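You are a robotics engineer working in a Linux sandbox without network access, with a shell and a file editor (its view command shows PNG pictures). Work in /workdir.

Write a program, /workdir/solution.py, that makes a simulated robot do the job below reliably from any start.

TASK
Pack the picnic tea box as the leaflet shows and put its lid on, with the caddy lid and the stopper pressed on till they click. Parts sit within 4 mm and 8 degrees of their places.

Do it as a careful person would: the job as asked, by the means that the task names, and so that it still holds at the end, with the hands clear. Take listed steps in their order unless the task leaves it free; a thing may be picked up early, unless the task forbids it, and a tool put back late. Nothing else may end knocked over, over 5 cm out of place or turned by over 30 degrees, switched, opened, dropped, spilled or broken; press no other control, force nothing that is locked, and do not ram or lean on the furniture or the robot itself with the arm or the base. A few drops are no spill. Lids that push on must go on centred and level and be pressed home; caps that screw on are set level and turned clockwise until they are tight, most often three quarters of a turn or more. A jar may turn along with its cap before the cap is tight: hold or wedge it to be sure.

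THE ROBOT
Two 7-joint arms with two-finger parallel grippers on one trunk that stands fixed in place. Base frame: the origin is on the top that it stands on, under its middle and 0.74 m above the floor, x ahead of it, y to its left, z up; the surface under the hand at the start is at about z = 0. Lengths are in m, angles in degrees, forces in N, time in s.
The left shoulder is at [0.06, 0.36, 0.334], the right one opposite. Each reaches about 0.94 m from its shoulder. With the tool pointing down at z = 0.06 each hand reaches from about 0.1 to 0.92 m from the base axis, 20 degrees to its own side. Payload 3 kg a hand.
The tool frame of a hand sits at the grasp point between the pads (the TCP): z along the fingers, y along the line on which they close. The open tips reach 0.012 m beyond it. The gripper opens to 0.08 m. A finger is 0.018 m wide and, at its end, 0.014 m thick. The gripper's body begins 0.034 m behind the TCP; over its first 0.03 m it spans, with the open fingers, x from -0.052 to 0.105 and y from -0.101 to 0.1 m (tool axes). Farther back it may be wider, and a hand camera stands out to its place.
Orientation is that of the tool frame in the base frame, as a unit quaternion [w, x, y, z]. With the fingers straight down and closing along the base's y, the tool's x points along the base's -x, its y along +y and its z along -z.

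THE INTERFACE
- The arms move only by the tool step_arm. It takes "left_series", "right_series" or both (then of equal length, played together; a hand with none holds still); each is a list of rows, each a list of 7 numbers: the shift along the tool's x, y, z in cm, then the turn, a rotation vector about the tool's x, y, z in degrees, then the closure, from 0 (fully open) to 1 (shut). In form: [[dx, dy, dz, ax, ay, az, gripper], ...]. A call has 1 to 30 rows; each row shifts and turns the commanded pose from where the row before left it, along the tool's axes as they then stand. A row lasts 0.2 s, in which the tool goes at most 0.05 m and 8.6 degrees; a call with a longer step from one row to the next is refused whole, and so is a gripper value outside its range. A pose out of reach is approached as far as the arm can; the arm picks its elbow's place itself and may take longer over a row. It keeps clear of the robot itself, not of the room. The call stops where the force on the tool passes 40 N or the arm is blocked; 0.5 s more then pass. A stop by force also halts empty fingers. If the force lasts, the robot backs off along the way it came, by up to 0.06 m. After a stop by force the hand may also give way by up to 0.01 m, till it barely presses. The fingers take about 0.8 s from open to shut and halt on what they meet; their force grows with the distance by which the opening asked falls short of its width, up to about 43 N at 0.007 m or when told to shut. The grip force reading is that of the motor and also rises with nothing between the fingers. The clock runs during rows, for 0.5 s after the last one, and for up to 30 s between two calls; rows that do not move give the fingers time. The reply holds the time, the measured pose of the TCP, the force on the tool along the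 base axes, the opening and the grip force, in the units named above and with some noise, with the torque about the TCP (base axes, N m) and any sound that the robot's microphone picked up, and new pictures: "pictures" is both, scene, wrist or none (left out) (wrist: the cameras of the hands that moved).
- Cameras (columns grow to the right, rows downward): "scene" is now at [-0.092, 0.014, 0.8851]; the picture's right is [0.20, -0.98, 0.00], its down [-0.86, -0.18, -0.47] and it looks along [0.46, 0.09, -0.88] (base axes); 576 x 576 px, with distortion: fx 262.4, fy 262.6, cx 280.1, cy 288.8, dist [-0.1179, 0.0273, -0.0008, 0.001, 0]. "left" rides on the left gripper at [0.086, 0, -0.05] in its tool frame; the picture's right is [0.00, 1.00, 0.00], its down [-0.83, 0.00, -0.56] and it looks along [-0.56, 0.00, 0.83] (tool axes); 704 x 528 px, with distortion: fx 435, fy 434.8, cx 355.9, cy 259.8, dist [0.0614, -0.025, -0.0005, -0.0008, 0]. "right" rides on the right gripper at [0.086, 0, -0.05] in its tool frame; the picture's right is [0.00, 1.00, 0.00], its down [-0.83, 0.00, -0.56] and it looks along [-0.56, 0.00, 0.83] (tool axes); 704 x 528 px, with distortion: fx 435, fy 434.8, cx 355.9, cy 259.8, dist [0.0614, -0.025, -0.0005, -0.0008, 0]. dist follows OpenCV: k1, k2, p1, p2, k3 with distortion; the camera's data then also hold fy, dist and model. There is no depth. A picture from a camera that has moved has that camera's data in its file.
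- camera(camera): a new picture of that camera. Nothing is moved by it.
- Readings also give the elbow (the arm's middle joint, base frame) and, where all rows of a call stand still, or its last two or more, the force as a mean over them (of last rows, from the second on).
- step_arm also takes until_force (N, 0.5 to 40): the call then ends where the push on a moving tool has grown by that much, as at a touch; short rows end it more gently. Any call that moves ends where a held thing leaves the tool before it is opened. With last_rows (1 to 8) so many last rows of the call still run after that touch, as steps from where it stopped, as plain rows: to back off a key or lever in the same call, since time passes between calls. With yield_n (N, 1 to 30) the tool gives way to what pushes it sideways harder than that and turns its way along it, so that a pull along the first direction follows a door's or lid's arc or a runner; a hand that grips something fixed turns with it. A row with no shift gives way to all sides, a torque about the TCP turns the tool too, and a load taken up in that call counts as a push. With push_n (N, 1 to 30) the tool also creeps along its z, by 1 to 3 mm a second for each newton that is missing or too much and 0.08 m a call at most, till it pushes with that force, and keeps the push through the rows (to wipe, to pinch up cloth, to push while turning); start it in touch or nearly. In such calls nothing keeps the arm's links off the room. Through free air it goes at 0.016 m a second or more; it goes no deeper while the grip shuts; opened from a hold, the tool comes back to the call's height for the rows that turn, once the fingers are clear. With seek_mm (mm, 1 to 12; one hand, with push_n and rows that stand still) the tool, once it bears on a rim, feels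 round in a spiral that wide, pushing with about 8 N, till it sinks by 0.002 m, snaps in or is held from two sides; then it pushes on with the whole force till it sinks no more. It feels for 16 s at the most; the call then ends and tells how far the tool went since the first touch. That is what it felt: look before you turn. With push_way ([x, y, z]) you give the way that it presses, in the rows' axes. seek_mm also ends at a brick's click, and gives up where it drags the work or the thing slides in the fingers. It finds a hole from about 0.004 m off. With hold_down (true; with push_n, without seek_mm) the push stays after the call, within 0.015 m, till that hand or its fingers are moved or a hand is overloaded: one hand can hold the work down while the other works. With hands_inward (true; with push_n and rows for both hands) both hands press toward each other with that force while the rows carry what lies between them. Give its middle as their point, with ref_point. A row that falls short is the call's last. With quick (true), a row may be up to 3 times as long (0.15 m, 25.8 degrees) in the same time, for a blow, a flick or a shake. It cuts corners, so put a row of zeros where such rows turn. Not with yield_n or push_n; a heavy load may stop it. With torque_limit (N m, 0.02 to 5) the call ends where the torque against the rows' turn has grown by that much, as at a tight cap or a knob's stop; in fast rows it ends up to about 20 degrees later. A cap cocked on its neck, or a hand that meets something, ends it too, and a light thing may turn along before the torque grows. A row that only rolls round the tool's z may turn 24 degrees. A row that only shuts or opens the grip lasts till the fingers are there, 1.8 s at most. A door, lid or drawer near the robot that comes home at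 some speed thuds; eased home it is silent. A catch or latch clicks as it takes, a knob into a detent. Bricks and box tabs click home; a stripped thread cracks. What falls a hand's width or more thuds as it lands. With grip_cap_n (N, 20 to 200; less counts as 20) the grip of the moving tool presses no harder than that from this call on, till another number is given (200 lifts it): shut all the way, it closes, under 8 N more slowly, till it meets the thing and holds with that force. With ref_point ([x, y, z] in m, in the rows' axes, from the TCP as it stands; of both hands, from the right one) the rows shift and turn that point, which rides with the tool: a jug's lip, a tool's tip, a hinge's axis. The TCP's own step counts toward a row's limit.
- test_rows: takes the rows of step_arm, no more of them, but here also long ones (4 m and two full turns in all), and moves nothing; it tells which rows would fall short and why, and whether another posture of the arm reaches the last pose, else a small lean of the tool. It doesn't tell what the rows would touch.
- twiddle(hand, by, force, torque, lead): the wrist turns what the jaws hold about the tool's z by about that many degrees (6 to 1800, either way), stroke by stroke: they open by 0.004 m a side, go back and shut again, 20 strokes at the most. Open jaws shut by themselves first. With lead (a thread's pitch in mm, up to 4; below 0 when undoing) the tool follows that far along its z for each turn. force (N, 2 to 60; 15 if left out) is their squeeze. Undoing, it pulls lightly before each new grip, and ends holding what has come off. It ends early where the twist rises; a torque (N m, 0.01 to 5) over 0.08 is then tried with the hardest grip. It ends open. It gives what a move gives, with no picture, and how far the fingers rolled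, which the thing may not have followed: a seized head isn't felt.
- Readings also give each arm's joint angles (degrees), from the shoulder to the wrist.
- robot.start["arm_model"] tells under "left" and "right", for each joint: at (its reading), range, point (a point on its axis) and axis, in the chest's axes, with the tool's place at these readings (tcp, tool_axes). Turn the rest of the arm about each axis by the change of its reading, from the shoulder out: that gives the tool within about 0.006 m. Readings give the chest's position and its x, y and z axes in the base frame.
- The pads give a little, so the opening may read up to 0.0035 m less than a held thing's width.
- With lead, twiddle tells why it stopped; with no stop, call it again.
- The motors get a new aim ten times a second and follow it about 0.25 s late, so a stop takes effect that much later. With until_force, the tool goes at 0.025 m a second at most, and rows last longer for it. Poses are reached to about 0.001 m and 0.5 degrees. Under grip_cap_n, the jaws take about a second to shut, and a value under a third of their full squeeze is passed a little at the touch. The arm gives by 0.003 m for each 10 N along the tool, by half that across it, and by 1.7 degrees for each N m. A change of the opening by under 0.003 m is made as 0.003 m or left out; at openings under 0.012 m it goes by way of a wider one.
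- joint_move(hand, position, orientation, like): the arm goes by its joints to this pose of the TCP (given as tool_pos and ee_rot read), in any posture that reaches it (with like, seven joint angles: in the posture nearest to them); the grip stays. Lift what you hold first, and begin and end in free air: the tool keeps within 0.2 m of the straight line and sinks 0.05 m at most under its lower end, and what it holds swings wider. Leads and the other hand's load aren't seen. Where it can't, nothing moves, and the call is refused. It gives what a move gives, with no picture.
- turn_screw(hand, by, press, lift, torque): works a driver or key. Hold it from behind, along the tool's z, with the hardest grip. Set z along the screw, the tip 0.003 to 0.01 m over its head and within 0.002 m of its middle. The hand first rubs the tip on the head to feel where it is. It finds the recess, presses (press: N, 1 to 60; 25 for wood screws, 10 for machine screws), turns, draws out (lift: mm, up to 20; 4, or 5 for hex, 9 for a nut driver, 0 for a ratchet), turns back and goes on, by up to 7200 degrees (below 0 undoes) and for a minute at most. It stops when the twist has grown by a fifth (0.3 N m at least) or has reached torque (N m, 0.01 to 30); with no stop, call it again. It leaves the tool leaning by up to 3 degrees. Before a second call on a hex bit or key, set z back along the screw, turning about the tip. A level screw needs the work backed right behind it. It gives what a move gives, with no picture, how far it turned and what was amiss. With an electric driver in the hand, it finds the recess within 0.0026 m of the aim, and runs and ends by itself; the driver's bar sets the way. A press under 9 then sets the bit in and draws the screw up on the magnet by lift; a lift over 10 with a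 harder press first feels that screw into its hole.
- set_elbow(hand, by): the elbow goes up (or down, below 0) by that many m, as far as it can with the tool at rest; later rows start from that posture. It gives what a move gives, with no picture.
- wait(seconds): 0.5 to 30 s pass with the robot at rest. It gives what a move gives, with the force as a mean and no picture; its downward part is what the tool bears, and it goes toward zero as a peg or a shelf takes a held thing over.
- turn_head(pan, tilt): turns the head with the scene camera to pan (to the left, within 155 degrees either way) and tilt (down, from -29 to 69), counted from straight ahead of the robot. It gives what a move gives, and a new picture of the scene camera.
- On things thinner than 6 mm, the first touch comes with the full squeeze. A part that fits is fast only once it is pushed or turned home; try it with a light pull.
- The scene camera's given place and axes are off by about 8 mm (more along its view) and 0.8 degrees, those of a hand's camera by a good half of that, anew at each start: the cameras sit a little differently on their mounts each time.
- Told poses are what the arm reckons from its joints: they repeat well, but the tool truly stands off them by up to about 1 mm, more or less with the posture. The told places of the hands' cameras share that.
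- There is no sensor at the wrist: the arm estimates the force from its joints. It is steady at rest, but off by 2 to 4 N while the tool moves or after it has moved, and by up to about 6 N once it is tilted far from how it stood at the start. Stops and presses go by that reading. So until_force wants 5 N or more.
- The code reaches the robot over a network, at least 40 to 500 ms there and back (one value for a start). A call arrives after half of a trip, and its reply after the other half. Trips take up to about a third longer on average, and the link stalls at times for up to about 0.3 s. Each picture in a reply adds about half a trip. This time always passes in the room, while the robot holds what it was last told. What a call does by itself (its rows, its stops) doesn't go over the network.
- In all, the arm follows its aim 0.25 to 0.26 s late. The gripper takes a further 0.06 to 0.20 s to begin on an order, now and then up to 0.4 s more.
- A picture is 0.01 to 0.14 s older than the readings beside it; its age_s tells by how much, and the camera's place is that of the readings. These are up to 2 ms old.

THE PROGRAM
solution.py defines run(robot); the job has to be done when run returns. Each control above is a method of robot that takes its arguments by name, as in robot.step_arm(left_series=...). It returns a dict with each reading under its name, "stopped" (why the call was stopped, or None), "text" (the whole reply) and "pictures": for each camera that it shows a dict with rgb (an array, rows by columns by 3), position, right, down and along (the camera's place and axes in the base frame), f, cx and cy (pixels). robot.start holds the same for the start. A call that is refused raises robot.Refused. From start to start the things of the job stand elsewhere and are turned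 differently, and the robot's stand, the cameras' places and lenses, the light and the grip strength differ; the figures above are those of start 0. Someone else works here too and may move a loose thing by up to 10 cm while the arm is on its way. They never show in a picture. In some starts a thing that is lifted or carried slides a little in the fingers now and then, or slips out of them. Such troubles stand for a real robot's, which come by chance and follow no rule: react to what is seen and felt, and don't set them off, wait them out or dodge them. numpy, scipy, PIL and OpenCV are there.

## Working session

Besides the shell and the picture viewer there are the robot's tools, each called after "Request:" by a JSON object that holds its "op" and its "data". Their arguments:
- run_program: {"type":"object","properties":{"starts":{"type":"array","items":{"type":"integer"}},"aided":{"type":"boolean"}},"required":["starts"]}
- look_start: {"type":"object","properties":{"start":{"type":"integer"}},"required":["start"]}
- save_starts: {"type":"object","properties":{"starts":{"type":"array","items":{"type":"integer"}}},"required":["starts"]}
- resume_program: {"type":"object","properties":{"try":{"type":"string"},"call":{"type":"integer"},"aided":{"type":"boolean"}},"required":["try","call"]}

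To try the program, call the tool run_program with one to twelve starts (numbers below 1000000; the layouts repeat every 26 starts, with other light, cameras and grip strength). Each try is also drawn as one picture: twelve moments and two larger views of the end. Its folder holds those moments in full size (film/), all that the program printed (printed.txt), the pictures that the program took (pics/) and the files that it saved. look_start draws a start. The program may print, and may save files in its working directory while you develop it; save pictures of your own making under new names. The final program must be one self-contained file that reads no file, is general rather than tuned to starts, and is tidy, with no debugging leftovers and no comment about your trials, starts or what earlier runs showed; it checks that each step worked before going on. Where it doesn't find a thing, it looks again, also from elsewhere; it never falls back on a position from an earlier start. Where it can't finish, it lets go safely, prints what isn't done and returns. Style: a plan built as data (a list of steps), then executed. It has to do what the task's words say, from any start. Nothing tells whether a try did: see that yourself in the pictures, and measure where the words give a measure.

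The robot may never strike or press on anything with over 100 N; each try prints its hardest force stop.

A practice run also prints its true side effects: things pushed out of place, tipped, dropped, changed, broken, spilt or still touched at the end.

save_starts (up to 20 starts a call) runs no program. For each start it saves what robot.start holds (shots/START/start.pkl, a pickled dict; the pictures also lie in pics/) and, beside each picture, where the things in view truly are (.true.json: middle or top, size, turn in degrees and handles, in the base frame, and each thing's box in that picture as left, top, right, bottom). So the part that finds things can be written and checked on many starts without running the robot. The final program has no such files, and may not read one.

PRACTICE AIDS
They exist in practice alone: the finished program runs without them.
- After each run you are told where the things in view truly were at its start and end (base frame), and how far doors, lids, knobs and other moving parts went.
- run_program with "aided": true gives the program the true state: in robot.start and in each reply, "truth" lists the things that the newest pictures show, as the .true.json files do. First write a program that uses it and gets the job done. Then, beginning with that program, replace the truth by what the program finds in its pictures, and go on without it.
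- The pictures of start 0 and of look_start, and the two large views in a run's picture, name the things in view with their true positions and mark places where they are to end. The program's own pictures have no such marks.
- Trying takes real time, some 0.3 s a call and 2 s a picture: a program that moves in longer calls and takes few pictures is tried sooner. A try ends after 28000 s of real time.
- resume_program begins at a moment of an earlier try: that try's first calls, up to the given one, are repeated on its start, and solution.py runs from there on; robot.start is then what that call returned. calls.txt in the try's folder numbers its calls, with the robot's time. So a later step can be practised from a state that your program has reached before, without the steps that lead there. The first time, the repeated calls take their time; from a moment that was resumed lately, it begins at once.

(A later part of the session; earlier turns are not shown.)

```bash
cd /workdir; cat src/i_skills.py src/j_plan.py
```

```text
# ---------------------------------------------------------------- handling the parts

@dataclass
class Step:
    """Puts a part on a seat of its holder (x, y, z; mm), into which it goes by `depth` (mm)."""
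    part: str
    holder: str
    seat: tuple
    depth: float
    pressed: bool = False       # till it clicks
    covers: bool = False        # the part hides its holder from the hand's camera
    by_way_of: "Step" = None    # where it is stood up first if it lies on its side


ON_SEAT = spread(3, 3, 0, 0, 0, 1)
ASKEW = spread(5, 5, 2, 2, 2, 2)
TRIES = 15  # for each step; the margins get tighter after every five


class Packer(Planner):
    """Carries out the steps of a plan."""

    def __init__(self, robot, plan):
        super().__init__(robot)
        self.steps = {step.part: step for step in plan}
        self.reseated = Counter()
        self.tightness, self.box_pushed = 0, False

    def seat(self, step):
        return self.things[step.holder].pose @ shift(*np.array(step.seat) * MM)

    # -- picking up

    def close_in(self, part, move, opening):
        """Looks at a part from high, makes sure from low that it is still there and brings the fingers down."""
        arm, planned = move.approach.arm, part.centre
        mark = part.holder or part
        camera_low = (part.pose @ move.tool)[2, 0] < -0.25
        for first_look in (True, False):
            picture = self.inspect(mark, arm, part.pose @ move.tool) if camera_low else None
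            arm.hover(move.approach)
            arm.grip(opening)
            if not self.refit(picture or arm.picture(), mark) or np.linalg.norm(part.centre - planned) > 0.012:
                raise Lost(part, f"the {part} is not where it was")
            goal = part.pose @ move.tool
            arm.glide(shift(z=part.heights(part.pose)[1] + 0.03 - goal[2, 3]) @ goal)
            if not first_look or self.is_still_there(arm.picture(), mark):
                break
            arm.rise()
        arm.glide(goal, 0.005, until_force=8)

    @staticmethod
    def is_still_there(picture, thing):
        twin = thing.at(thing.pose)
        share, amount = fit([picture], twin, ON_TABLE)
        return amount < 12 or share > 0.3 and np.linalg.norm(twin.centre - thing.centre) < 3 * MM

    def take(self, part, move):
        arm = move.approach.arm
        with arm.trying(move.approach):
            self.close_in(part, move, move.grasp.opening * MM)
        miss = (inverse(arm.pose) @ part.pose @ move.tool)[:3, 3] * [1, 0, 1]  # The fingers centre it along y.
        arm.grip(0.0)
        if not -4.5 < arm.opening / MM - move.grasp.width < 3 + 12 * bool(move.grasp.yaw):
            raise Lost(part, f"the fingers missed the {part}")
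        part.ride(None)
        arm.load, arm.hold, arm.grasp, arm.origin = part, shift(*miss) @ inverse(move.tool), move.grasp, part.pose
        if move.grasp.drags:
            arm.hold[1, 3] = 0
        arm.glide(shift(z=0.012) @ arm.pose, 0.004)
        arm.rise()

    def push(self, part, move):
        arm = move.approach.arm
        with arm.trying(move.approach):
            self.close_in(part, move, 0.0)
            arm.glide(shift(*move.push + 0.008 * unit(move.push)) @ arm.pose, 0.005, until_force=12)
        part.move(shift(*move.push) @ part.pose)
        arm.glide(shift(*-0.005 * unit(move.push)) @ arm.pose)
        arm.rise()

    # -- putting down

    def check_holder(self, picture, holder):
        """Corrects where a holder is: one that stands in the box is seen together with it."""
        inside = holder.holder and not self.steps[holder.name].covers
        outer = self.box if inside else holder
        if self.refit(picture, outer) is False:
            raise Lost(outer, f"the {outer} is not where it was")
        if inside and holder.name != "bowl":
            self.refit(picture, holder, ON_SEAT)

    def bring(self, arm, goals):
        """Carries the load over one of a stack of poses and tells which."""
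        approach = arm.approach(goals @ inverse(arm.hold), arm.grasp.opening * MM)
        if not approach:
            raise Setback(f"the {arm.load} cannot be put down as it is held")
        arm.hover(approach)
        return approach.choice

    def lower(self, arm, pose, depth):
        """Lowers the load straight toward a pose, the last of the way slowly, till it bears."""
        goal = pose @ inverse(arm.hold)
        arm.glide(shift(z=arm.pose[2, 3] - goal[2, 3]) @ goal)
        if not arm.feel(shift(z=depth + 0.015) @ goal, 0.005, until_force=8):
            arm.touch_down(depth + 0.02)

    def let_go(self, arm, pose):
        """Opens the fingers and leaves the load to settle at a pose."""
        arm.load.move(pose)
        arm.load = None
        arm.grip(arm.grasp.opening * MM)
        arm.glide(shift(z=0.02) @ arm.pose, 0.005)
        arm.rise()

    def set_down(self, arm, goals):
        """Puts the load down at one of a stack of poses."""
        goal = goals[self.bring(arm, goals)]
        self.lower(arm, goal, 0.0)
        self.let_go(arm, goal)

    def insert(self, arm, step, seat):
        """Lowers the load into its seat, jiggles it if it stands too high, and tells whether it is in."""
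        def height():
            return (arm.load.pose[2, 3] - seat[2, 3]) / MM

        self.lower(arm, seat, step.depth * MM)
        for radius in (2.5 * MM, 4 * MM):
            if 2 + 2 * step.pressed < height() < step.depth + 10:
                arm.jiggle(radius)
                arm.touch_down((height() + 5) * MM)
        return height() < (step.depth - 2 if step.pressed else 15)

    def press_home(self, arm, holder, seat):
        """Presses the load down till it clicks: gently as it is held, then from above with the shut fingers."""
        part = arm.load
        top = carry(part.pose, [part.high * UP])[0]
        if arm.press(14):  # The holder now moves with the part, and is slid to the middle of its own seat.
            slide = shift(*(self.seat(self.steps[holder.name]) - holder.pose)[:2, 3])
            arm.feel(slide @ arm.pose, MM, until_force=8)
            holder.move(slide @ holder.pose)
            return self.let_go(arm, slide @ seat)
        self.let_go(arm, seat)
        arm.grip(0.0)
        arm.glide(shift(*top + 0.012 * UP - arm.fingertips) @ arm.pose, 0.01)
        arm.touch_down(0.025)
        clicked = arm.press(22) or arm.press(32)
        arm.rise()
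        if not clicked:
            raise Setback(f"the {part} did not click")

    def put(self, arm, step):
        """Brings the load over its seat, lines it up by eye, puts it in and lets go."""
        part, holder = arm.load, self.things[step.holder]
        spin = part.spins[self.bring(arm, self.seat(step) @ part.spins)]
        arm.heard_click = False
        for _ in range(1 if step.covers else 3):
            if not step.covers:
                self.check_holder(arm.picture(), holder)
            if self.insert(arm, step, self.seat(step) @ spin):
                break
            arm.rise()
        else:
            raise Setback(f"the {part} does not go into its place")
        if step.pressed:
            self.press_home(arm, holder, self.seat(step) @ spin)
        else:
            self.let_go(arm, self.seat(step) @ spin)
            if holder is not self.stand:
                self.examine(step, arm)
        part.ride(holder)

    def examine(self, step, arm=None):
        """Makes sure by eye that a part sits on its seat, and notes how it lies if it is there but askew."""
        part, holder = self.things[step.part], self.things[step.holder]
        spin = min(part.spins, key=lambda spin: angle_between((self.seat(step) @ spin)[:3, 0], part.pose[:3, 0]))
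        part.move(self.seat(step) @ spin)
        picture = self.inspect(part, arm, arm and arm.pose)
        if not step.covers:
            self.check_holder(picture, holder)
        seat = self.seat(step) @ spin
        level, askew = part.at(seat), part.at(seat)
        level_share, askew_share = fit([picture], level, ON_SEAT)[0], fit([picture], askew, ASKEW, 30)[0]
        if max(level_share, askew_share) < 0.4:
            raise Lost(part, f"the {part} is not in its place")
        aside = np.linalg.norm((level.pose - seat)[:3, 3]) > 3 * MM and not step.covers
        if step.pressed or (aside or askew_share > level_share + 0.15) and self.reseated[part] < 2:
            self.reseated[part] += 1
            part.move(askew.pose if askew_share > level_share + 0.15 else level.pose)
            raise Setback(f"the {part} does not sit properly")
        part.move(level.pose)

    # -- finding what was lost

    def is_near_seat(self, step):
        part = self.things[step.part]
        return part.pose is not None and np.linalg.norm((self.seat(step) - part.pose)[:2, 3]) < 0.05

    def wipe(self, stand):
        """Wipes off what may lie on top of the stand. Tells whether the fingers passed: if not, something is in it."""
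        starts, ends = (stand.pose @ stand.spins @ shift(x, 0, stand.high[2] + 3 * MM) @ leaning(0) for x in (-0.045, 0.045))
        approach = best_of(arm.approach(starts, 0.01, np.where(arm.hand_room(ends, 0.01).min(0) > 0, 0, -np.inf))
                           for arm in self.arms)
        if not approach:
            return True
        arm, start = approach.arm, starts[approach.choice]
        arm.hover(approach)
        arm.grip(0.01)
        with arm.trying(approach):
            arm.glide(start, 0.005, until_force=8)
        stopped = arm.feel(ends[approach.choice], 2 * MM, until_force=8)
        if stopped:
            arm.glide(start)
        arm.rise()
        return not stopped

    def find_again(self, thing):
        """Seeks a lost thing on its seat if it was last near that, then where it last was, then all over the table."""
        step, spots = self.steps.get(thing.name), [] if thing.pose is None else [thing.centre[:2]]
        over_stand = step and step.by_way_of and self.is_near_seat(step.by_way_of)
        if step and self.is_near_seat(step):
            try:
                self.examine(step)
                return thing.ride(self.things[step.holder])
            except Lost:
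                thing.move(thing.pose, known=False)
        if over_stand and not self.search([thing], [spots]) and not self.wipe(self.stand):
            thing.move(self.seat(step.by_way_of))
            thing.ride(self.stand)
        if not self.search([thing], [spots, *SURVEYS]):
            raise Setback(f"the {thing} is nowhere to be seen")

    # -- whole steps

    def undone(self):
        return [step for step in self.steps.values() if self.things[step.part].holder is not self.things[step.holder]]

    def advance(self, step):
        """Does the next thing that a step calls for: puts the part in, or else makes that possible."""
        part = self.things[step.part]
        if step.by_way_of and not part.upright:
            step = step.by_way_of
        seat, holder = self.seat(step), self.things[step.holder]
        in_the_way = step.covers and part.heights(part.pose)[0] > 0.03
        if not in_the_way and (move := self.plan_carry(part, seat @ part.spins)):
            if step.covers:
                self.check_holder(self.inspect(holder, move.approach.arm, move.end), holder)
            self.take(part, move)
            return self.put(move.approach.arm, step)
        for tilt in part.tilts[:1] if part.upright else part.tilts[:2]:
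            places = self.free_places(part, part.rests([tilt])[0], seat[:3, 3])
            if move := self.plan_carry(part, places):
                self.take(part, move)
                return self.set_down(move.approach.arm, places)
        if move := self.plan_push_out(part):
            return self.push(part, move)
        if self.tightness and not self.box_pushed and (move := self.plan_room_for(part)):
            self.push(self.box, move)
            self.box_pushed = True
            return self.plan_afresh(0)
        self.plan_afresh(self.tightness + 1)
        raise Lost(part, f"no hand can get at the {part}")

    def plan_afresh(self, tightness):
        self.tightness = min(tightness, len(MARGINS) - 2)
        for arm in self.arms:
            arm.plan_afresh(MARGINS[self.tightness])

    def free_hands(self):
        """Gets both hands up and empty. A load goes back to where it was; if that was the table, a free place will do."""
        for arm in self.arms:
            if arm.pose[2, 3] < HOVER - 0.01:
                if not arm.load:
                    arm.grip(max(arm.asked, arm.opening + 0.012))
                arm.rise()
            if arm.load:
                on_table = arm.load.heights(arm.origin)[0] < 3 * MM
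                places = self.free_places(arm.load, arm.origin, arm.origin[:3, 3]) if on_table else []
                self.set_down(arm, np.array([arm.origin, *places]))

    def work(self):
        """Works on the first step that is not done, again and again, till all are or one has had its tries."""
        tries = Counter()
        while (steps := self.undone()) and tries[steps[0].part] < TRIES:
            step = steps[0]
            if tries[step.part] % 5 == 0:
                self.plan_afresh(tries[step.part] and self.tightness + 1)
            tries[step.part] += 1
            try:
                self.free_hands()
                if not self.surveyed:
                    self.survey()
                for name in ("box", (step.by_way_of or step).holder, step.part):
                    if not self.things[name].known:
                        self.find_again(self.things[name])
                if step in self.undone():
                    self.advance(step)
            except Setback as setback:
                self.note(setback)

    def note(self, setback):
        print(setback)
        if isinstance(setback, Lost):
            setback.thing.ride(None)
            setback.thing.move(setback.thing.pose, known=False)

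    def stand_clear(self):
        """Lets go of anything still held, on whatever is below it if need be, and takes the arms away."""
        with suppress(Setback):
            self.free_hands()
        for arm in self.arms:
            with suppress(Setback):
                if arm.load:
                    arm.touch_down(arm.pose[2, 3])
                    self.let_go(arm, arm.load.pose)
                arm.park()


# ---------------------------------------------------------------- the plan

PLAN = [
    Step("bowl", "box", (*BOWL_SEAT, BOX_FLOOR), depth=7),
    Step("caddy", "bowl", (0, 0, 15.5), depth=8),
    Step("caddy lid", "caddy", (0, 0, 33.5), depth=9, pressed=True),
    Step("tube", "box", (*TUBE_SEAT, BOX_FLOOR), depth=7),
    Step("whisk", "tube", (0, 0, 4), depth=54),
    Step("flask", "box", (*FLASK_SEAT, BOX_FLOOR), depth=7),
    Step("stopper", "flask", (0, 0, 45.5), depth=11, pressed=True,
         by_way_of=Step("stopper", "stand", (0, 0, 7), depth=11, covers=True)),
    Step("tray", "box", (0, 0, 86), depth=6, covers=True),
    Step("scoop case", "tray", (0, 0, 10), depth=10),
    Step("lid", "tray", (0, 0, 32), depth=6, covers=True),
]


def run(robot):
    packer = Packer(robot, PLAN)
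    try:
        packer.work()
    finally:
        packer.stand_clear()
    for step in packer.undone():
        print(f"not done: putting the {step.part} in its place")
```

```bash
cd /workdir; cat src/e_vision.py src/e_zfind.py
```

```text
# ---------------------------------------------------------------- seeing

PALETTE = np.array(list(COLOURS.values()), float)
LENS = shift(0.086, 0, -0.05) @ turn("y", -34.24) @ turn("z", 90)
DARKNESS = 12.0


def finger_things(tool, opening):
    """The white plates at the fingers' tips, and the rest of the fingers."""
    sides = [turn("z", yaw) @ shift(0, opening / 2) for yaw in BOTH_WAYS]
    plates = [slab(18.2, 5, -5.4, 9.6, "plate", side @ shift(0, 11.7 * MM)) for side in sides]
    pads = [slab(18.2, 9.2, -5.4, 9.6, "pad", side @ shift(0, 4.6 * MM)) for side in sides]
    shanks = [slab(21, 12, -32, -1, "shank", side @ shift(0, 11.5 * MM, -5 * MM) @ turn("x", 36)) for side in sides]
    return [Thing("plates", *plates, pose=tool), Thing("fingers", *pads, *shanks, pose=tool)]


def cast(things, eye, rays):
    """What rays from an eye meet first: the multiple of each ray, the material and its shaded colour."""
    quads = np.vstack([carry(thing.pose, thing.quads) for thing in things]) - eye
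    materials = np.hstack([thing.materials for thing in things])
    normals = unit(np.cross(quads[:, 2] - quads[:, 0], quads[:, 3] - quads[:, 1]))
    offsets = (normals * quads[:, 0]).sum(1)
    middle = unit(unit(rays).mean(0))
    cone = angle_between(rays, middle).max() + angle_between(quads, quads[:, :1]).max(1)
    faces = np.flatnonzero((offsets < 0) & (angle_between(quads[:, 0], middle) <= cone))
    fences = np.cross(quads[faces], np.roll(quads[faces], -1, 1)).reshape(-1, 3)
    ray, face = np.nonzero((rays @ fences.T <= 1e-12).reshape(len(rays), -1, 4).all(2))
    face = faces[face]
    along = offsets[face] / (rays[ray] * normals[face]).sum(1)
    order = [k for k in np.argsort(-along) if along[k] > 0]
    depth, material, slope = np.full(len(rays), np.inf), np.zeros(len(rays), int), np.ones(len(rays))
    depth[ray[order]], material[ray[order]], slope[ray[order]] = along[order], materials[face[order]], normals[face[order], 2]
    return depth, material, PALETTE[material] * (0.6 + 0.4 * slope[:, None])


def sample(image, pixels):
    return cv2.remap(image, pixels.astype(np.float32), None, cv2.INTER_LINEAR, borderMode=cv2.BORDER_REPLICATE)


@dataclass
class Match:
    """Points on a thing's edges, and where a picture shows these edges."""
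    points: np.ndarray
    pixels: np.ndarray
    normals: np.ndarray
    weights: np.ndarray
    found: np.ndarray


class Picture:
    """A picture of a hand's camera."""

    def __init__(self, shot, arm):
        self.shot, self.arm = shot, arm
        self.rgb = cv2.GaussianBlur(shot["rgb"].astype(np.float32), (0, 0), 0.7)
        self.size = np.array(self.rgb.shape[1::-1])
        self.told = arm.pose @ LENS
        self.fingers = finger_things(arm.pose, arm.opening)
        soft = np.log(cv2.GaussianBlur(self.rgb, (0, 0), 1.5) + DARKNESS)
        self.slopes = np.dstack(np.gradient(soft, axis=(1, 0)))

    @property
    def eye(self):
        return (self.told @ self.arm.mount)[:3, 3]

    def project(self, points):
        x, y, depth = np.moveaxis(carry(inverse(self.told @ self.arm.mount), points), -1, 0)
        x, y = x / np.maximum(depth, MM), y / np.maximum(depth, MM)
        k1, k2, p1, p2, _ = self.shot["dist"]
        r2 = np.minimum(x * x + y * y, 1.3)
        grow = 1 + k1 * r2 + k2 * r2 * r2 + 2 * p1 * y + 2 * p2 * x
        return np.stack([self.shot["f"] * (x * grow + p2 * r2) + self.shot["cx"],
                         self.shot["fy"] * (y * grow + p1 * r2) + self.shot["cy"]], -1)

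    def contains(self, pixels):
        return ((pixels > 5) & (pixels < self.size - 6)).all(-1)

    def colours(self, points):
        """The colours that show at a grid of points; the usual one where they are out of view."""
        pixels = self.project(points)
        return np.where(self.contains(pixels)[..., None], sample(self.rgb, pixels), np.median(self.rgb, (0, 1)))

    def blockers(self, thing):
        """All else that is known to stand about."""
        return [other for other in self.arm.scene + self.fingers if other.known and other.name != thing.name]

    def edges(self, thing):
        """The edge points of a thing that should show, their normals and the change of colour across them."""
        points = carry(thing.pose, thing.points)
        rays, normals = points - self.eye, thing.normals[thing.sides] @ thing.pose[:3, :3].T
        facing = (normals * rays[:, None]).sum(-1) < 0
        creased = ((normals[:, 0] * normals[:, 1]).sum(1) < 0.6) | (np.ptp(thing.materials[thing.sides], axis=1) > 0)
        chosen = np.flatnonzero(((facing.sum(1) == 1) | facing.all(1) & creased) & self.contains(self.project(points)))
        if not len(chosen):
            return chosen, np.zeros((0, 2)), np.zeros((0, 3))
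        rays = rays[chosen]
        reach = np.linalg.norm(rays, axis=1, keepdims=True)
        across = unit(np.cross(rays, thing.tangents[chosen] @ thing.pose[:3, :3].T)) * reach * 1.5 / self.shot["f"]
        depth, material, colour = cast(self.blockers(thing) + [thing], self.eye, np.vstack([rays, rays - across, rays + across]))
        contrast = np.diff(np.log(colour.reshape(3, -1, 3)[1:] + DARKNESS), axis=0)[0]
        shown = (depth[:len(rays)] > 1 - 1.5 * MM / reach[:, 0]) & (np.linalg.norm(contrast, axis=1) > 0.3)
        shown &= (material.reshape(3, -1) != MATERIALS.index("shank")).all(0)
        normals = unit(self.project(points[chosen] + across) - self.project(points[chosen]))
        return chosen[shown], normals[shown], contrast[shown]

    def match(self, thing, slide, reach):
        """Slides a thing's outline over the picture by up to `slide` pixels, then seeks each edge within `reach`."""
        chosen, normals, contrast = self.edges(thing)
        pixels = self.project(carry(thing.pose, thing.points[chosen]))
        tint = unit(contrast - 0.8 * contrast.mean(1, keepdims=True))  # Hue counts most: shadows have none.
        strength = (contrast * tint).sum(1)
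        weights = np.minimum(strength, 1.2)
        if not len(chosen):
            return Match(thing.points[chosen], pixels, normals, weights, weights > 0)
        if slide:
            moves = np.array(list(product(np.arange(-slide, slide + 1, 2), repeat=2)))
            column, row = np.moveaxis(np.clip(np.round(pixels + moves[:, None]), 0, self.size - 1).astype(int), -1, 0)
            answers = (self.slopes[row, column] * (normals[:, :, None] * tint[:, None]).reshape(-1, 6)).sum(-1)
            fits = np.clip(answers / strength, -0.05, 0.12) @ weights
            pixels = pixels + moves[(fits * (1 - 0.1 * np.linalg.norm(moves, axis=1) / slide)).argmax()]
        steps = np.arange(-reach - 3, reach + 3.1, 0.25)
        profiles = sample(self.rgb, pixels[:, None] + steps[:, None] * normals[:, None])
        profiles /= profiles.mean(1, keepdims=True) + DARKNESS
        answers = 4 * gaussian_filter1d((profiles * tint[:, None]).sum(-1), 3, axis=1, order=1)
        peaks = (answers > np.roll(answers, 1, 1)) & (answers >= np.roll(answers, -1, 1)) & (np.abs(steps) <= reach)
        answers = np.where(peaks, answers, 0)
        best = (answers * (1 - 0.4 * (steps / reach) ** 2)).argmax(1)
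        found = answers[np.arange(len(best)), best] > 0.015 + 0.035 * strength
        return Match(thing.points[chosen], pixels + steps[best, None] * normals, normals, weights, found)

    def misses(self, thing, match):
        """By how many pixels the edges that were found lie beside those of the thing."""
        return ((self.project(carry(thing.pose, match.points)) - match.pixels) * match.normals).sum(1)[match.found]


def spread(x=0.0, y=0.0, z=0.0, roll=0.0, pitch=0.0, yaw=0.0):
    """How far a pose may be off, from mm and degrees."""
    return np.r_[np.array([x, y, z]) * MM, np.radians([roll, pitch, yaw])]


def support(pictures, thing):
    """The share of a thing's edges that the pictures show where they should be, and the edges' amount."""
    matches = [picture.match(thing, 0, 2) for picture in pictures]
    amount = sum(match.weights.sum() for match in matches)
    return sum(match.weights[match.found].sum() for match in matches) / (amount + 3), amount


def fit(pictures, thing, leeway, slide=12, mount_leeway=spread()):
    """Moves a thing, and the camera on its mount, till its edges fit the pictures."""
    arm, frame = pictures[0].arm, shift(*thing.centre)
    pose, mount, scales = inverse(frame) @ thing.pose, arm.mount, np.r_[leeway, mount_leeway]
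    scales[5] *= not thing.spins_freely
    free = np.flatnonzero(scales)
    sights = [(picture, thing) for picture in pictures]
    if mount_leeway.any():
        sights += [(picture, picture.fingers[0]) for picture in pictures]

    def place(values):
        offsets = np.zeros(12)
        offsets[free] = values * scales[free]
        thing.pose, arm.mount = frame @ twist(offsets[:6]) @ pose, mount @ twist(offsets[6:])

    def errors(values, matches, softness):
        place(values)
        misses = np.hstack([picture.misses(shown, match) for (picture, shown), match in zip(sights, matches)])
        weights = np.hstack([match.weights[match.found] for match in matches])
        return np.r_[np.sign(misses) * np.sqrt(weights * np.log1p((misses / softness) ** 2)), values]

    values = np.zeros(len(free))
    for slide, reach, softness in ((slide, 7, 3.0), (0, 5, 1.5), (0, 3, 0.8)):
        matches = [picture.match(shown, slide, reach) for picture, shown in sights]
        values = least_squares(errors, values, args=(matches, softness), max_nfev=25).x
        place(values)
    return support(pictures, thing)


# ---------------------------------------------------------------- finding

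TABLE_DEPTH, TABLE_LENGTH = 0.74, 1.3
ON_TABLE = spread(12, 12, 0, 0, 0, 12)
TINTS = np.array([[0.3, 0.3, 0.3], [1.0, -1.0, 0.0], [0.0, 1.0, -1.0]], np.float32)


def grid(low, high, step, height):
    x, y = np.meshgrid(np.arange(low[0], high[0], step), np.arange(low[1], high[1], step), indexing="ij")
    return np.dstack([x, y, np.full(x.shape, height)])


def tints(rgb):
    """Brightness and hue, in a form that the strength and the colour of the light only add to."""
    return np.log(cv2.GaussianBlur(rgb.astype(np.float32), (0, 0), 0.7) + DARKNESS) @ TINTS.T


def sketch(things, eye, points):
    """The tints that things should show at a grid of points, and where the hand is in the way."""
    _, material, colour = cast(things, eye, points.reshape(-1, 3) - eye)
    hidden = material.reshape(points.shape[:2]) >= OF_THE_HAND
    return tints(colour.reshape(points.shape)), hidden


def likeness(pictures, thing):
    """How well a thing accounts for what the pictures show around it and other things do not; 1 at best."""
    half = np.ptp(carry(thing.pose, thing.points), axis=0) @ [[0.6, 0], [0, 0.6], [0.3, 0.3]] + 0.005
    points = grid(thing.centre[:2] - half, thing.centre[:2] + half, np.sqrt(half.prod()) / 16, thing.centre[2])
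    products = np.eye(2)
    for picture in pictures:
        shown = picture.contains(picture.project(points))
        if shown.any():
            bare, hidden = sketch(picture.blockers(thing), picture.eye, points)
            drawn, _ = sketch(picture.blockers(thing) + [thing], picture.eye, points)
            changes = (np.array([drawn, tints(picture.colours(points))]) - bare)[:, shown & ~hidden]
            changes = (changes - changes.sum(1, keepdims=True) / (changes.shape[1] + 1)).reshape(2, -1)
            products += changes @ changes.T
    (drawn, shared), (_, seen) = products
    return max(shared, 0) / np.sqrt(drawn * seen) * np.sqrt(np.clip(shared / drawn, 0, 1))


def guesses(pictures, thing, tilts, area):
    """Poses at which some picture, drawn as a map, looks like the thing from above; the best come first."""
    step, margin = np.clip(thing.size / 40, 2.5 * MM, 5 * MM), thing.size / 2 + 0.025
    found, maps = [], {}
    for pose in thing.rests(tilts):
        half = step * np.ceil(np.abs(carry(pose, thing.points)[:, :2]).max(0) / step + 3)
        drawn, _ = sketch([thing.at(pose)], 20 * UP, grid(-half, half + step / 2, step, 0.0))
        height = round(0.85 * thing.heights(pose)[1], 2)
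        for picture in pictures:
            if (picture, height) not in maps:
                low, high = np.clip([picture.eye[:2] - 0.45, picture.eye[:2] + 0.45], *area)
                points = grid(low - margin, high + margin, step, height)
                maps[picture, height] = points, tints(picture.colours(points))
            points, seen = maps[picture, height]
            gain = cv2.matchTemplate(seen, drawn, cv2.TM_CCOEFF) / ((drawn - drawn.mean((0, 1))) ** 2).sum()
            scores = cv2.matchTemplate(seen, drawn, cv2.TM_CCOEFF_NORMED) * np.sqrt(np.clip(gain, 0, 1))
            peaks = (scores == cv2.dilate(scores, np.ones((9, 9)))) & (scores > 0.15)
            found += [(scores[row, column], shift(*points[row, column, :2] + half) @ pose, picture)
                      for row, column in np.argwhere(peaks)]
    return [guess[1:] for guess in sorted(found, key=lambda guess: -guess[0])]


def find(pictures, thing, tilts, area):
    """Seeks a thing over an area of the table. Gives how sure the best find is (2 at best), and its pose."""
    finds, tried = [(0.0, None)], []
    for pose, picture in guesses(pictures, thing, tilts, area):
        twin, corners = thing.at(pose), carry(pose, [thing.low, thing.high])
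        ray = twin.centre - picture.eye
        hidden = cast(picture.blockers(thing), picture.eye, ray[None])[0] < 1.02
        if not hidden and all(np.linalg.norm(corners - other) > 0.25 * thing.size for other in tried):
            tried.append(corners)
            slide = 2 * round(22 * thing.size / np.linalg.norm(ray))
            finds.append((fit(pictures, twin, ON_TABLE, slide)[0] + likeness(pictures, twin), twin.pose))
            if len(tried) == 14:
                break
    return max(finds, key=itemgetter(0))


def find_table(pictures):
    """Two corners of the area where things may stand. At both its ends, the red-brown table gives way to the floor."""
    def redness(y):
        nearest = min(pictures, key=lambda picture: abs(picture.eye[1] - y))
        return np.median(tints(nearest.colours(grid((0.15, y - 0.02), (0.45, y + 0.02), 0.005, 0.0)))[..., 1:])

    def contrast(ends):
        return sum(redness(end - outward) - redness(end + outward) for end, outward in zip(ends, (-0.02, 0.02)))

    right, left = max(((y, y + TABLE_LENGTH) for y in np.arange(-0.95, -0.35, 0.01)), key=contrast)
    return np.array([[0.0, right + 0.03], [TABLE_DEPTH, left - 0.03]])


def find_leaflet(pictures, leaflet):
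    """Like `find`, for the board that stands at the back of the table and faces the robot."""
    twins = [leaflet.at(shift(x, y) @ turn("z", -90)) for x in (0.55, 0.59) for y in np.arange(-0.6, 0.5, 0.04)]
    twin = max(twins, key=lambda twin: likeness(pictures, twin))
    return fit(pictures, twin, spread(30, 30, 0, 0, 0, 4), 24)[0] + likeness(pictures, twin), twin.pose
```

```bash
cd /workdir; cat t_sim.py; cat dev_log.py dev_truth.py; cat lg; cat t_why.py
```

```text
"""kinematic dry run of the whole program: t_sim.py [v] [slip=p] layout[:seed] ..."""
import build,sys,time,traceback; G={}; exec(build.source(['dev_truth.py']),G); globals().update(G)
from fake import Fake
from data import *
np.set_printoptions(precision=2,suppress=True,linewidth=220)
STANDS=pickle.load(open('tmp/stands.pkl','rb')); W={}; OUT=[]
def say(*a): OUT.append(' '.join(map(str,a)))
class Sim(Fake):
    def __init__(s,i): super().__init__(i,G); s.q={h:s.ch[h].joints(np.array(s.start[h+'_joint angles'])) for h in s.ch}; s.width=0; s.st.update(stopped=None,text=''); s.nj=0; s.worst={}
    def set(s,h,q): s.q[h]=q; return dict(super().set(h,q),stopped=None)
    def gaps(s,h,Q):
        arm=W[h]; tools=arm.chain.tool(Q); fing=placed_balls(tools,finger_balls(s.st[h+'_grip_width'])); palm=placed_balls(tools,PALM_BALLS); links=arm.chain.balls(Q)
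        far=np.concatenate([links[:,23:],palm,fing],1); whole=np.concatenate([links,palm,fing],1)
        feet=[s.ch[k].foot for k in s.ch]
        return dict(other=gap_between(whole,arm.other.body_balls(s.q[arm.other.name])),self=gap_between(far,links[:,:9]),pole=gap_to(FIX,whole[:,9:]),
          foot=np.minimum(gap_to(feet,far[:,:-8])-0.027,gap_to(feet,fing)-0.02),joint=arm.chain.slack(Q)/1000),far
    def watch(s,h,far):
        arm=W[h]
        for t in arm.obstacles():
            if t.name in('foot','mast','pole') or t is W.get('target'): continue
            g=t.gap(far).min()
            if g<-0.0025 and g<s.worst.get(t.name,0)-0.001: s.worst[t.name]=g; say('HIT',t.name,'%.0f'%(g*1000))
    def joint_move(s,hand,position,orientation,like):
        q=s.ch[hand].joints(np.array(like)); g,far=s.gaps(hand,np.linspace(s.q[hand],q,14)[1:]); s.nj+=1
        if g['other'].min()<0.062 or g['self'].min()<0.02 or g['pole'].min()<0.02: say('ref'); raise s.Refused('no way')
        s.watch(hand,far); rep=s.set(hand,q)
        if W[hand].load and rng.random()<SLIP/6: return s.slip(hand,rep)
        return rep
    def slip(s,h,rep):
        part=W[h].load; p=W['p']
        if p.box.gap(np.r_[part.centre[:2],0.05,0.03][None])<0: return rep
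        for _ in range(50):
            pose=shift(*part.centre[:2]+rng.normal(0,0.04,2))@turn('z',rng.uniform(0,360))@part.rests([rng.choice(part.tilts)])[0]
            if gap_to(W[h].obstacles(),part.balls(pose))>0.002 and p.table[0,1]+0.05<pose[1,3]<p.table[1,1]-0.05: W['T'][part.name]=pose; break
        else: return rep
        say('SLIP',part.name,pose[:2,3],'tilt %.0f'%angle_between(pose[:3,2],UP)); s.st[h+'_grip_width']=0.0; s.width=0; return dict(rep,**{h+'_grip_width':0.0})
    def step_arm(s,**k):
        h='left' if 'left_series' in k else 'right'; rows=np.array(k[h+'_series']); ch=s.ch[h]; q=s.q[h]; pose=ch.tool(q); Q=[]; fits=[]
        assert np.linalg.norm(rows[:,:3],axis=1).max()<=5 and np.linalg.norm(rows[:,3:6],axis=1).max()<=8.6 and len(rows)<=30
        s.st[h+'_grip_width']=max(0.08*(1-rows[-1,6]),s.width if rows[-1,6]==1 else 0)
        for r in rows:
            pose=pose@twist(np.r_[r[:3]/100,np.radians(r[3:6])]); qq,f=ch.follow(pose[None],q[None],9); q=qq[0]; Q.append(q); fits.append(f[0])
        g,far=s.gaps(h,np.array(Q)); bad=dict(other=g['other']<0.02,self=g['self']<0.005,pole=g['pole']<0.0,foot=g['foot']<0,joint=g['joint']<0,fit=~np.array(fits)); B=np.any(list(bad.values()),axis=0)
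        if B.any() and np.abs(rows[:,:6]).max()>1e-3:
            n=B.argmax(); say('BLOCK',[k for k in bad if bad[k][n]][0]); return dict(s.set(h,Q[n-1] if n else s.q[h]),stopped='blocked')
        s.watch(h,far); return s.set(h,q)
    def wait(s,seconds): return dict(s.st,stopped=None)
FIX=fixtures()[1:]
class Pic:
    def __init__(s,arm): s.arm=arm
def noisy(pose): return shift(*rng.normal(0,0.001,2))@pose
G['Arm'].picture=lambda arm:Pic(arm)
def fake_find(pictures,thing,*a): return 1.5,noisy(W['T'][thing.name])
def fake_fit(pictures,thing,leeway,*a):
    t=W['T'][thing.name]
    if thing.holder or np.linalg.norm((thing.pose-t)[:3,3])<0.015: thing.pose=shift(*rng.normal(0,0.0005,2))@thing.pose; return 0.9,100
    return 0.1,100
G.update(find=fake_find,find_leaflet=fake_find,fit=fake_fit,support=lambda p,t:(0.9-0.1*(t.pose[:3,0]@W['T'][t.name][:3,0]<0),100),likeness=lambda p,t:0.3,find_table=lambda p:W['table'],print=lambda s:say('<'+str(s)+'>'))
def hook(cls,name,f):
    old=getattr(cls,name); setattr(cls,name,lambda *a,**k:f(old,*a,**k))
def touch(old,arm,depth): arm.feel(shift(z=-(depth-0.005 if arm.load else 0.012))@arm.pose,0.005)
hook(Arm,'touch_down',touch)
hook(Arm,'press',lambda old,arm,force:force>20 or arm.load.name!='stopper')
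hook(Packer,'wipe',lambda old,s,stand:old(s,stand))
def lean(part,m): return '%s%.0f'%(m.approach.arm.name[0],angle_between((part.pose@m.tool)[:3,2],-UP))
def take(old,s,part,m): say(lean(part,m)); W['r'].width=m.grasp.width*MM; W['target']=part; old(s,part,m); W['r'].worst={}
hook(Packer,'take',take)
def push(old,s,part,m): say('PUSH',part.name,lean(part,m),(m.push[:2]*100).round()); W['r'].width=0; W['target']=part; old(s,part,m); W['T'][part.name]=part.pose
hook(Packer,'push',push)
def let_go(old,s,arm,pose): W['T'][arm.load.name]=pose; W['target']=arm.load; W['r'].width=0; old(s,arm,pose)
hook(Packer,'let_go',let_go)
hook(Packer,'set_down',lambda old,s,arm,goals:(say('down'),old(s,arm,goals)))
def advance(old,s,step):
    if W.get('step')!=step.part: say('|'+step.part[:2]+step.part[-1]); W['step']=step.part
    old(s,step)
hook(Packer,'advance',advance)
def dry(i,seed,move=0.0):
    global rng; rng=np.random.default_rng(seed*100+i); OUT.clear(); W.clear()
    r=Sim(i); T=catalogue(); take_truth(T,r.start['truth'])
    if i<24:
        for e in load(RUNS[i])[:10][::-1]: take_truth(T,e['truth'])
        for n,pose in STANDS[i].items(): T[n].move(pose)
    else:
        for n,pose in EXTRA[i].items():
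            if T[n].pose is None: T[n].move(pose)
    y=T['stand'].centre[1]; W.update(table=np.array([[0,y-0.22],[0.74,y+1.02]]),r=r)
    p=Packer(r,PLAN); W.update(p=p,left=p.arms[0],right=p.arms[1])
    for _ in range(MOVES):
        t=T[rng.choice([s.part for s in PLAN])]
        for _ in range(50):
            a=rng.uniform(0,6.28); pose=shift(np.cos(a)*0.08,np.sin(a)*0.08)@t.pose
            if gap_to([o for o in [*T.values(),*fixtures(),*(c.foot for c in r.ch.values())] if o is not t and o.pose is not None],t.balls(pose))>0.012 and W['table'][0,1]+0.05<pose[1,3]<W['table'][1,1]-0.05: t.pose=pose; break
    W['T']={n:t.pose for n,t in T.items()}
    t=time.time()
    try: p.work(); p.stand_clear()
    except Exception: say(traceback.format_exc())
    text=' '.join(OUT)
    for a,b in (('the ',''),(' out of fingers',''),(' arm found no clear way',' no way'),('no hand can get at','unreach'),('ref ref','ref')): text=text.replace(a,b)
    print('%2d:%d'%(i,seed),'FAIL' if p.undone() else 'ok',text[:700],'[%d moves, %.0fs]'%(r.nj,time.time()-t),flush=True)
    return p
EXTRA={}; SLIP=0; MOVES=0
if __name__=='__main__':
    for a in sys.argv[1:]:
        if '=' in a: exec(a); continue
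        i,*seed=map(int,a.split(':')); dry(i,seed[0] if seed else 0)
import traceback
np.set_printoptions(precision=1,suppress=True,linewidth=250)
LOG=open('log.txt','w'); REC=[]; STATE={'n':0,'t':0,'truth':{},'step':'survey'}
def L(*a): print(*a,file=LOG,flush=True)
def mvec(m): return np.r_[m[:3,3]*1000,np.degrees(Rotation.from_matrix(m[:3,:3]).as_rotvec())]
def terr(thing,pose=None):
    pose=thing.pose if pose is None else pose
    t=STATE['truth'].get(thing.name)
    if t is None or pose is None: return ''
    c=carry(pose,[thing.middle])[0]; tilt=angle_between(pose[:3,2],UP)
    yaw='' if len(thing.spins)>4 else ' dyaw %.1f'%((heading(pose[:3,0])-t['yaw']+90)%180-90 if len(thing.spins)>1 else (heading(pose[:3,0])-t['yaw']+180)%360-180)
    return 'err %s tilt %.1f/%s%s'%((c-t['centre'])*1000,tilt,t['tilt'],yaw)+('' if t['n']==STATE['n'] else ' (old)')
class Spy2:
    def __init__(s,robot):
        s.r=robot; s.start=robot.start; s.Refused=robot.Refused; s.note(robot.start)
    def note(s,rep):
        for t in rep.get('truth') or []:
            if t['name'] in NAMES: STATE['truth'][NAMES[t['name']]]=dict(t,n=STATE['n'])
    def __getattr__(s,n):
        f=getattr(s.r,n)
        def g(**k):
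            STATE['n']+=1
            try: rep=f(**k)
            except s.Refused as e:
                L(STATE['n'],n,'REFUSED',e,np.array(k.get('position',[]))*1000,np.array(k.get('like',[]))); raise
            s.note(rep); STATE['t']=rep.get('time',STATE['t'])
            h=k.get('hand') or ('left' if 'left_series' in k else 'right' if 'right_series' in k else None)
            if h:
                o={a:b for a,b in k.items() if a in('until_force','push_n','seek_mm','yield_n')}
                extra=[l for l in rep['text'].split('\n') if l.strip() and 'joints allow' not in l and not l.startswith(('left_','right_','time','chest','head'))]
                L(STATE['n'],'%.0fs'%STATE['t'],n[:4],h[0],len(k.get(h+'_series',[])),o or '','p',np.array(rep[h+'_tool_pos'])*1000,'F',np.array(rep[h+'_ft_force']),'w %.1f'%(rep[h+'_grip_width']*1000),'g %.0f'%rep[h+'_grasp_force'],'STOP '+rep['stopped'].replace('the force on the tool changed by as much as was asked; the commanded pose now lies on the row\'s line, as far along as the tool got','touch') if rep['stopped'] else '',' | '.join(e for e in extra if not e.startswith('stopped in'))[:400],{a:b for a,b in rep.items() if 'sound' in a} or '')
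            return rep
        return g
def wrap(owner,name,before=None,after=None):
    f=owner[name] if isinstance(owner,dict) else getattr(owner,name)
    def g(*a,**k):
        c=before(*a,**k) if before else None; t=time.process_time(); r=f(*a,**k)
        if after: after(c,r,time.process_time()-t,*a,**k)
        return r
    if isinstance(owner,dict): owner[name]=g
    else: setattr(owner,name,g)
def snap(arm): return {t.name:t.pose for t in arm.scene if t.known}
def on_picture(c,p,dt,arm):
    p.n=STATE['n']
    REC.append(dict(n=p.n,hand=arm.name,tool=arm.pose,opening=arm.opening,mount=arm.mount,poses=snap(arm),load=arm.load and arm.load.name,step=STATE['step'],shot={a:b for a,b in p.shot.items() if a!='rgb'},truth=[t for t in STATE['truth'].values() if t['n']==p.n]))
    L(p.n,'picture',arm.name[0])
wrap(Arm,'picture',after=on_picture)
def on_refit(old,r,dt,self,picture,thing,leeway=None):
    d=(carry(thing.pose,[thing.middle])[0]-carry(old,[thing.middle])[0])*1000
    L('   refit',thing,r,'%.2f/%.0f'%support([picture],thing),'mv',d[:2],terr(thing))
    REC[-1].setdefault('after',{})[thing.name]=thing.pose
wrap(Bench,'refit',lambda self,picture,thing,*a,**k:thing.pose,on_refit)
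wrap(Bench,'accept',after=lambda c,r,dt,self,thing,sure,pose:L('   accept',thing,'%.2f'%sure,terr(thing,pose)))
wrap(Bench,'survey',after=lambda c,r,dt,self:L('   table',self.table[:,1]*100))
wrap(Bench,'calibrate',after=lambda c,r,dt,self,arm,p:L('   mount',arm.name,mvec(arm.mount),terr(self.things['box'])))
def on_plan(c,m,dt,self,part,*a): L('   plan',part,m and ' '.join(map(str,(m.approach.arm.name,'lean %.0f'%angle_between((part.pose@m.tool)[:3,2],-UP),m.grasp and 'to %.0f'%angle_between(m.end[:3,2],-UP),'score %.1f'%m.score,m.grasp and (m.grasp.along,m.grasp.yaw),m.push if m.push is not None else ''))),'%.0fs'%dt)
wrap(Planner,'plan_carry',after=on_plan); wrap(Planner,'plan_push',after=on_plan)
wrap(Arm,'press',after=lambda c,r,dt,arm,force:L('   PRESS',force,r,arm.fingertips*1000))
wrap(Packer,'wipe',after=lambda c,r,dt,*a:L('   WIPE',r))
def on_step(self,step): STATE['step']=step.part; L('=== STEP',step.part,STATE['n'],'%.0fs'%STATE['t'])
wrap(Packer,'advance',on_step)
def on_release(self,arm,pose): L('   release',arm.load,'z %.1f'%(arm.load.pose[2,3]*1000),'in box',mvec(inverse(self.things['box'].pose)@arm.load.pose)[:3])
wrap(Packer,'let_go',on_release)
wrap(Packer,'note',lambda self,s:L('!!! SETBACK',repr(s)))
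def on_feel(c,rep,dt,arm,pose,*a,**k):
    if not rep and np.abs((arm.pose-pose)[:3,3]).max()>0.002: L('      off',(arm.pose-pose)[:3,3]*1000,'%.1f'%np.linalg.norm(mvec(inverse(pose)@arm.pose)[3:]))
wrap(Arm,'feel',after=on_feel)
_fit=fit
def fit(pictures,thing,leeway,*a,**k):
    old=thing.pose; r=_fit(pictures,thing,leeway,*a,**k)
    if leeway is ON_SEAT: STATE['level']=(r[0],np.linalg.norm((thing.pose-old)[:3,3])*1000)
    if leeway is ASKEW:
        o=(carry(thing.pose,thing.points)-carry(old,thing.points))*1000
        L('   EXAMINE',thing,'level %.2f mv %.1f'%STATE['level'],'%.2f/%.0f'%r,'xy %.1f dz %.1f'%(np.linalg.norm(o[:,:2],axis=1).max(),np.ptp(o[:,2])),'seat',terr(thing,old))
        REC[-1]['examine']=(thing.name,old); REC[-1].setdefault('after',{})[thing.name]=thing.pose
    return r
_still=Packer.is_still_there
def still(picture,thing):
    r=_still(picture,thing); L('   still',thing,r,'%.2f/%.0f'%support([picture],thing)); return r
Packer.is_still_there=staticmethod(still)
def H(self,arm,seat): return mvec(inverse(seat)@arm.load.pose)[:3]
wrap(Packer,'lower',after=lambda c,r,dt,self,arm,pose,depth:L('   LOWER',arm.load,H(self,arm,pose)))
wrap(Arm,'jiggle',lambda arm,r:arm.pose,lambda c,r,dt,arm,radius:L('   JIGGLE',(arm.pose-c)[:3,3]*1000))
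wrap(Packer,'insert',after=lambda c,r,dt,self,arm,step,seat:L('   INSERT',step.part,step.holder,r,H(self,arm,seat)))
_run=run
def run(robot):
    try: _run(Spy2(robot))
    except Exception: L(traceback.format_exc()); print(traceback.format_exc()[-100:])
    finally:
        T=STATE['truth']; B=T.get('box')
        L('END %.0fs cpu %.0f'%(STATE['t'],time.process_time())); pickle.dump(REC,open('rec.pkl','wb'))
import json,pickle,time
NAMES={'picnic tea box':'box','picnic tea bowl':'bowl','red tea caddy':'caddy','red caddy lid':'caddy lid','brown whisk tube':'tube','picnic whisk':'whisk','blue sweet flask':'flask','straw stopper':'stopper','inner tea tray':'tray','tea scoop case':'scoop case','tea box lid':'lid','tea box leaflet':'leaflet'}
def truth_pose(thing,t):
    c=t['centre']
    if thing.name=='leaflet': return shift(c[0],c[1],0)@turn('z',t['yaw'])@shift(0,-0.0965)
    if thing.name=='stopper' and t['tilt']>45: return shift(*c)@turn('z',t['yaw'])@turn('y',90)@shift(0,0,-0.0145)
    return shift(c[0],c[1],t['foot_top_z'][0])@turn('z',t['yaw'])
def take_truth(things,truth):
    for t in truth:
        if t['name'] in NAMES: things[NAMES[t['name']]].move(truth_pose(things[NAMES[t['name']]],t))
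class Spy:
    def __init__(s,robot):
        s.r=robot; s.start=robot.start; s.Refused=robot.Refused; s.last=robot.start; s.moves=[]
    def __getattr__(s,n):
        f=getattr(s.r,n)
        def g(**k):
            before={h:s.last[h+'_joint angles'] for h in ('left','right')}
            try: rep=f(**k)
            except s.Refused as e:
                s.moves.append((n,k,before,None)); raise
            if 'left_joint angles' in rep:
                if n=='joint_move': s.moves.append((n,k,before,rep[k['hand']+'_joint angles'],rep['time']-s.last['time']))
                s.last=rep
            return rep
        return g
#!/bin/bash
# lg RUN_START 'from' 'to'
f=$(printf "/workdir/runs/%03d_start%s/log.txt" ${1%_*} ${1#*_})
awk -v a="$2" -v b="$3" '$0~a{p=1} p&&b!=""&&$0~b{exit} p' $f | grep -v "^[0-9]* [0-9]*s join.* g [0-9]* *$" | sed -e 's/  */ /g' -e 's/\[ /[/g' -e "s/{'until_force': \([0-9]*\)}/uf\1/" -e 's/stopped in row \([0-9]*\) ([a-z]* hand)/r\1/' -e 's/Grasp(width=[0-9.]*, opening=[0-9.]*, //' -e 's/ step / /' -e 's/ refit//' | awk '/picture/{printf "%s pic",$1; next} {print}' | cut -c1-${4:-210}
from t_plan import *
def setup(i,name):
    p,T=layout(i)
    for step in STEPS:
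        if step.part==name: return p,T[name],step
        T[step.part].pose=p.seat(step)
def why(arm,poses,opening,ignore):
    """best (min normalised margin) over poses and elbows with its parts"""
    room=arm.hand_room(poses,opening,ignore); lifts=np.maximum(HOVER-poses[:,2,3],0); balls=hand_balls(opening)
    tall=[t for t in arm.obstacles(ignore) if t.high[2]>HOVER/2]; over=gap_to(tall,placed_balls(shift(z=lifts)@poses,balls)); best=None
    for elbow in np.radians([0,35,-35,70,-70,100,-100]):
        hov,f1=arm.chain.reach(shift(z=lifts)@poses,np.full(len(poses),elbow)); half,_=arm.chain.follow(shift(z=lifts/2)@poses,hov); low,f2=arm.chain.follow(poses,half)
        sl=np.minimum(arm.chain.slack(hov),arm.chain.slack(low)); bodies=np.concatenate([arm.body_balls(hov),arm.body_balls(low)],1)
        apart=gap_between(bodies,arm.other.body_balls(arm.other.parking)); links=np.minimum(arm.link_room(hov,balls),arm.link_room(low,balls))
        M=np.array([room[0]*1000-1,room[1]*1000-1,over*1000-5,(sl-4)*2,links*1000-10,apart*1000-30,np.where(f1&f2,99,-99)]); s=np.minimum(M,0).sum(0)+0.01*M.min(0); k=s.argmax()
        if best is None or s[k]>best[0]: best=(s[k],'palm %d fing %d over %d slack %d links %d apart %d fit %d'%tuple(M[:,k]),'elb %d'%np.degrees(elbow),'j',np.degrees(low[k]).round().astype(int))
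    return best
if __name__=='__main__':
  for a in sys.argv[1:]:
    name,i,*put=a.split(':'); p,part,step=setup(int(i),name.replace('-',' ')); part.pose=p.seat(step) if put else part.pose; spins=part.spins if part.upright else np.eye(4)[None]
    print(a,part.centre,heading(part.pose[:3,0 if part.upright else 2]),'box',p.box.centre,heading(p.box.pose[:3,0]),'leaflet',p.things['leaflet'].pose[:3,3])
    for arm in p.arms:
        R=[(why(arm,part.pose@spins@tool,g.opening*MM,part),'lean %d'%angle_between((part.pose@tool)[:3,2],-UP),g.along,g.yaw) for c,g,tool in holds(part)]
        for r in sorted(R,key=lambda r:-r[0][0])[:3]: print('  ',arm.name[0],*r[0][1:],*r[1:])
```

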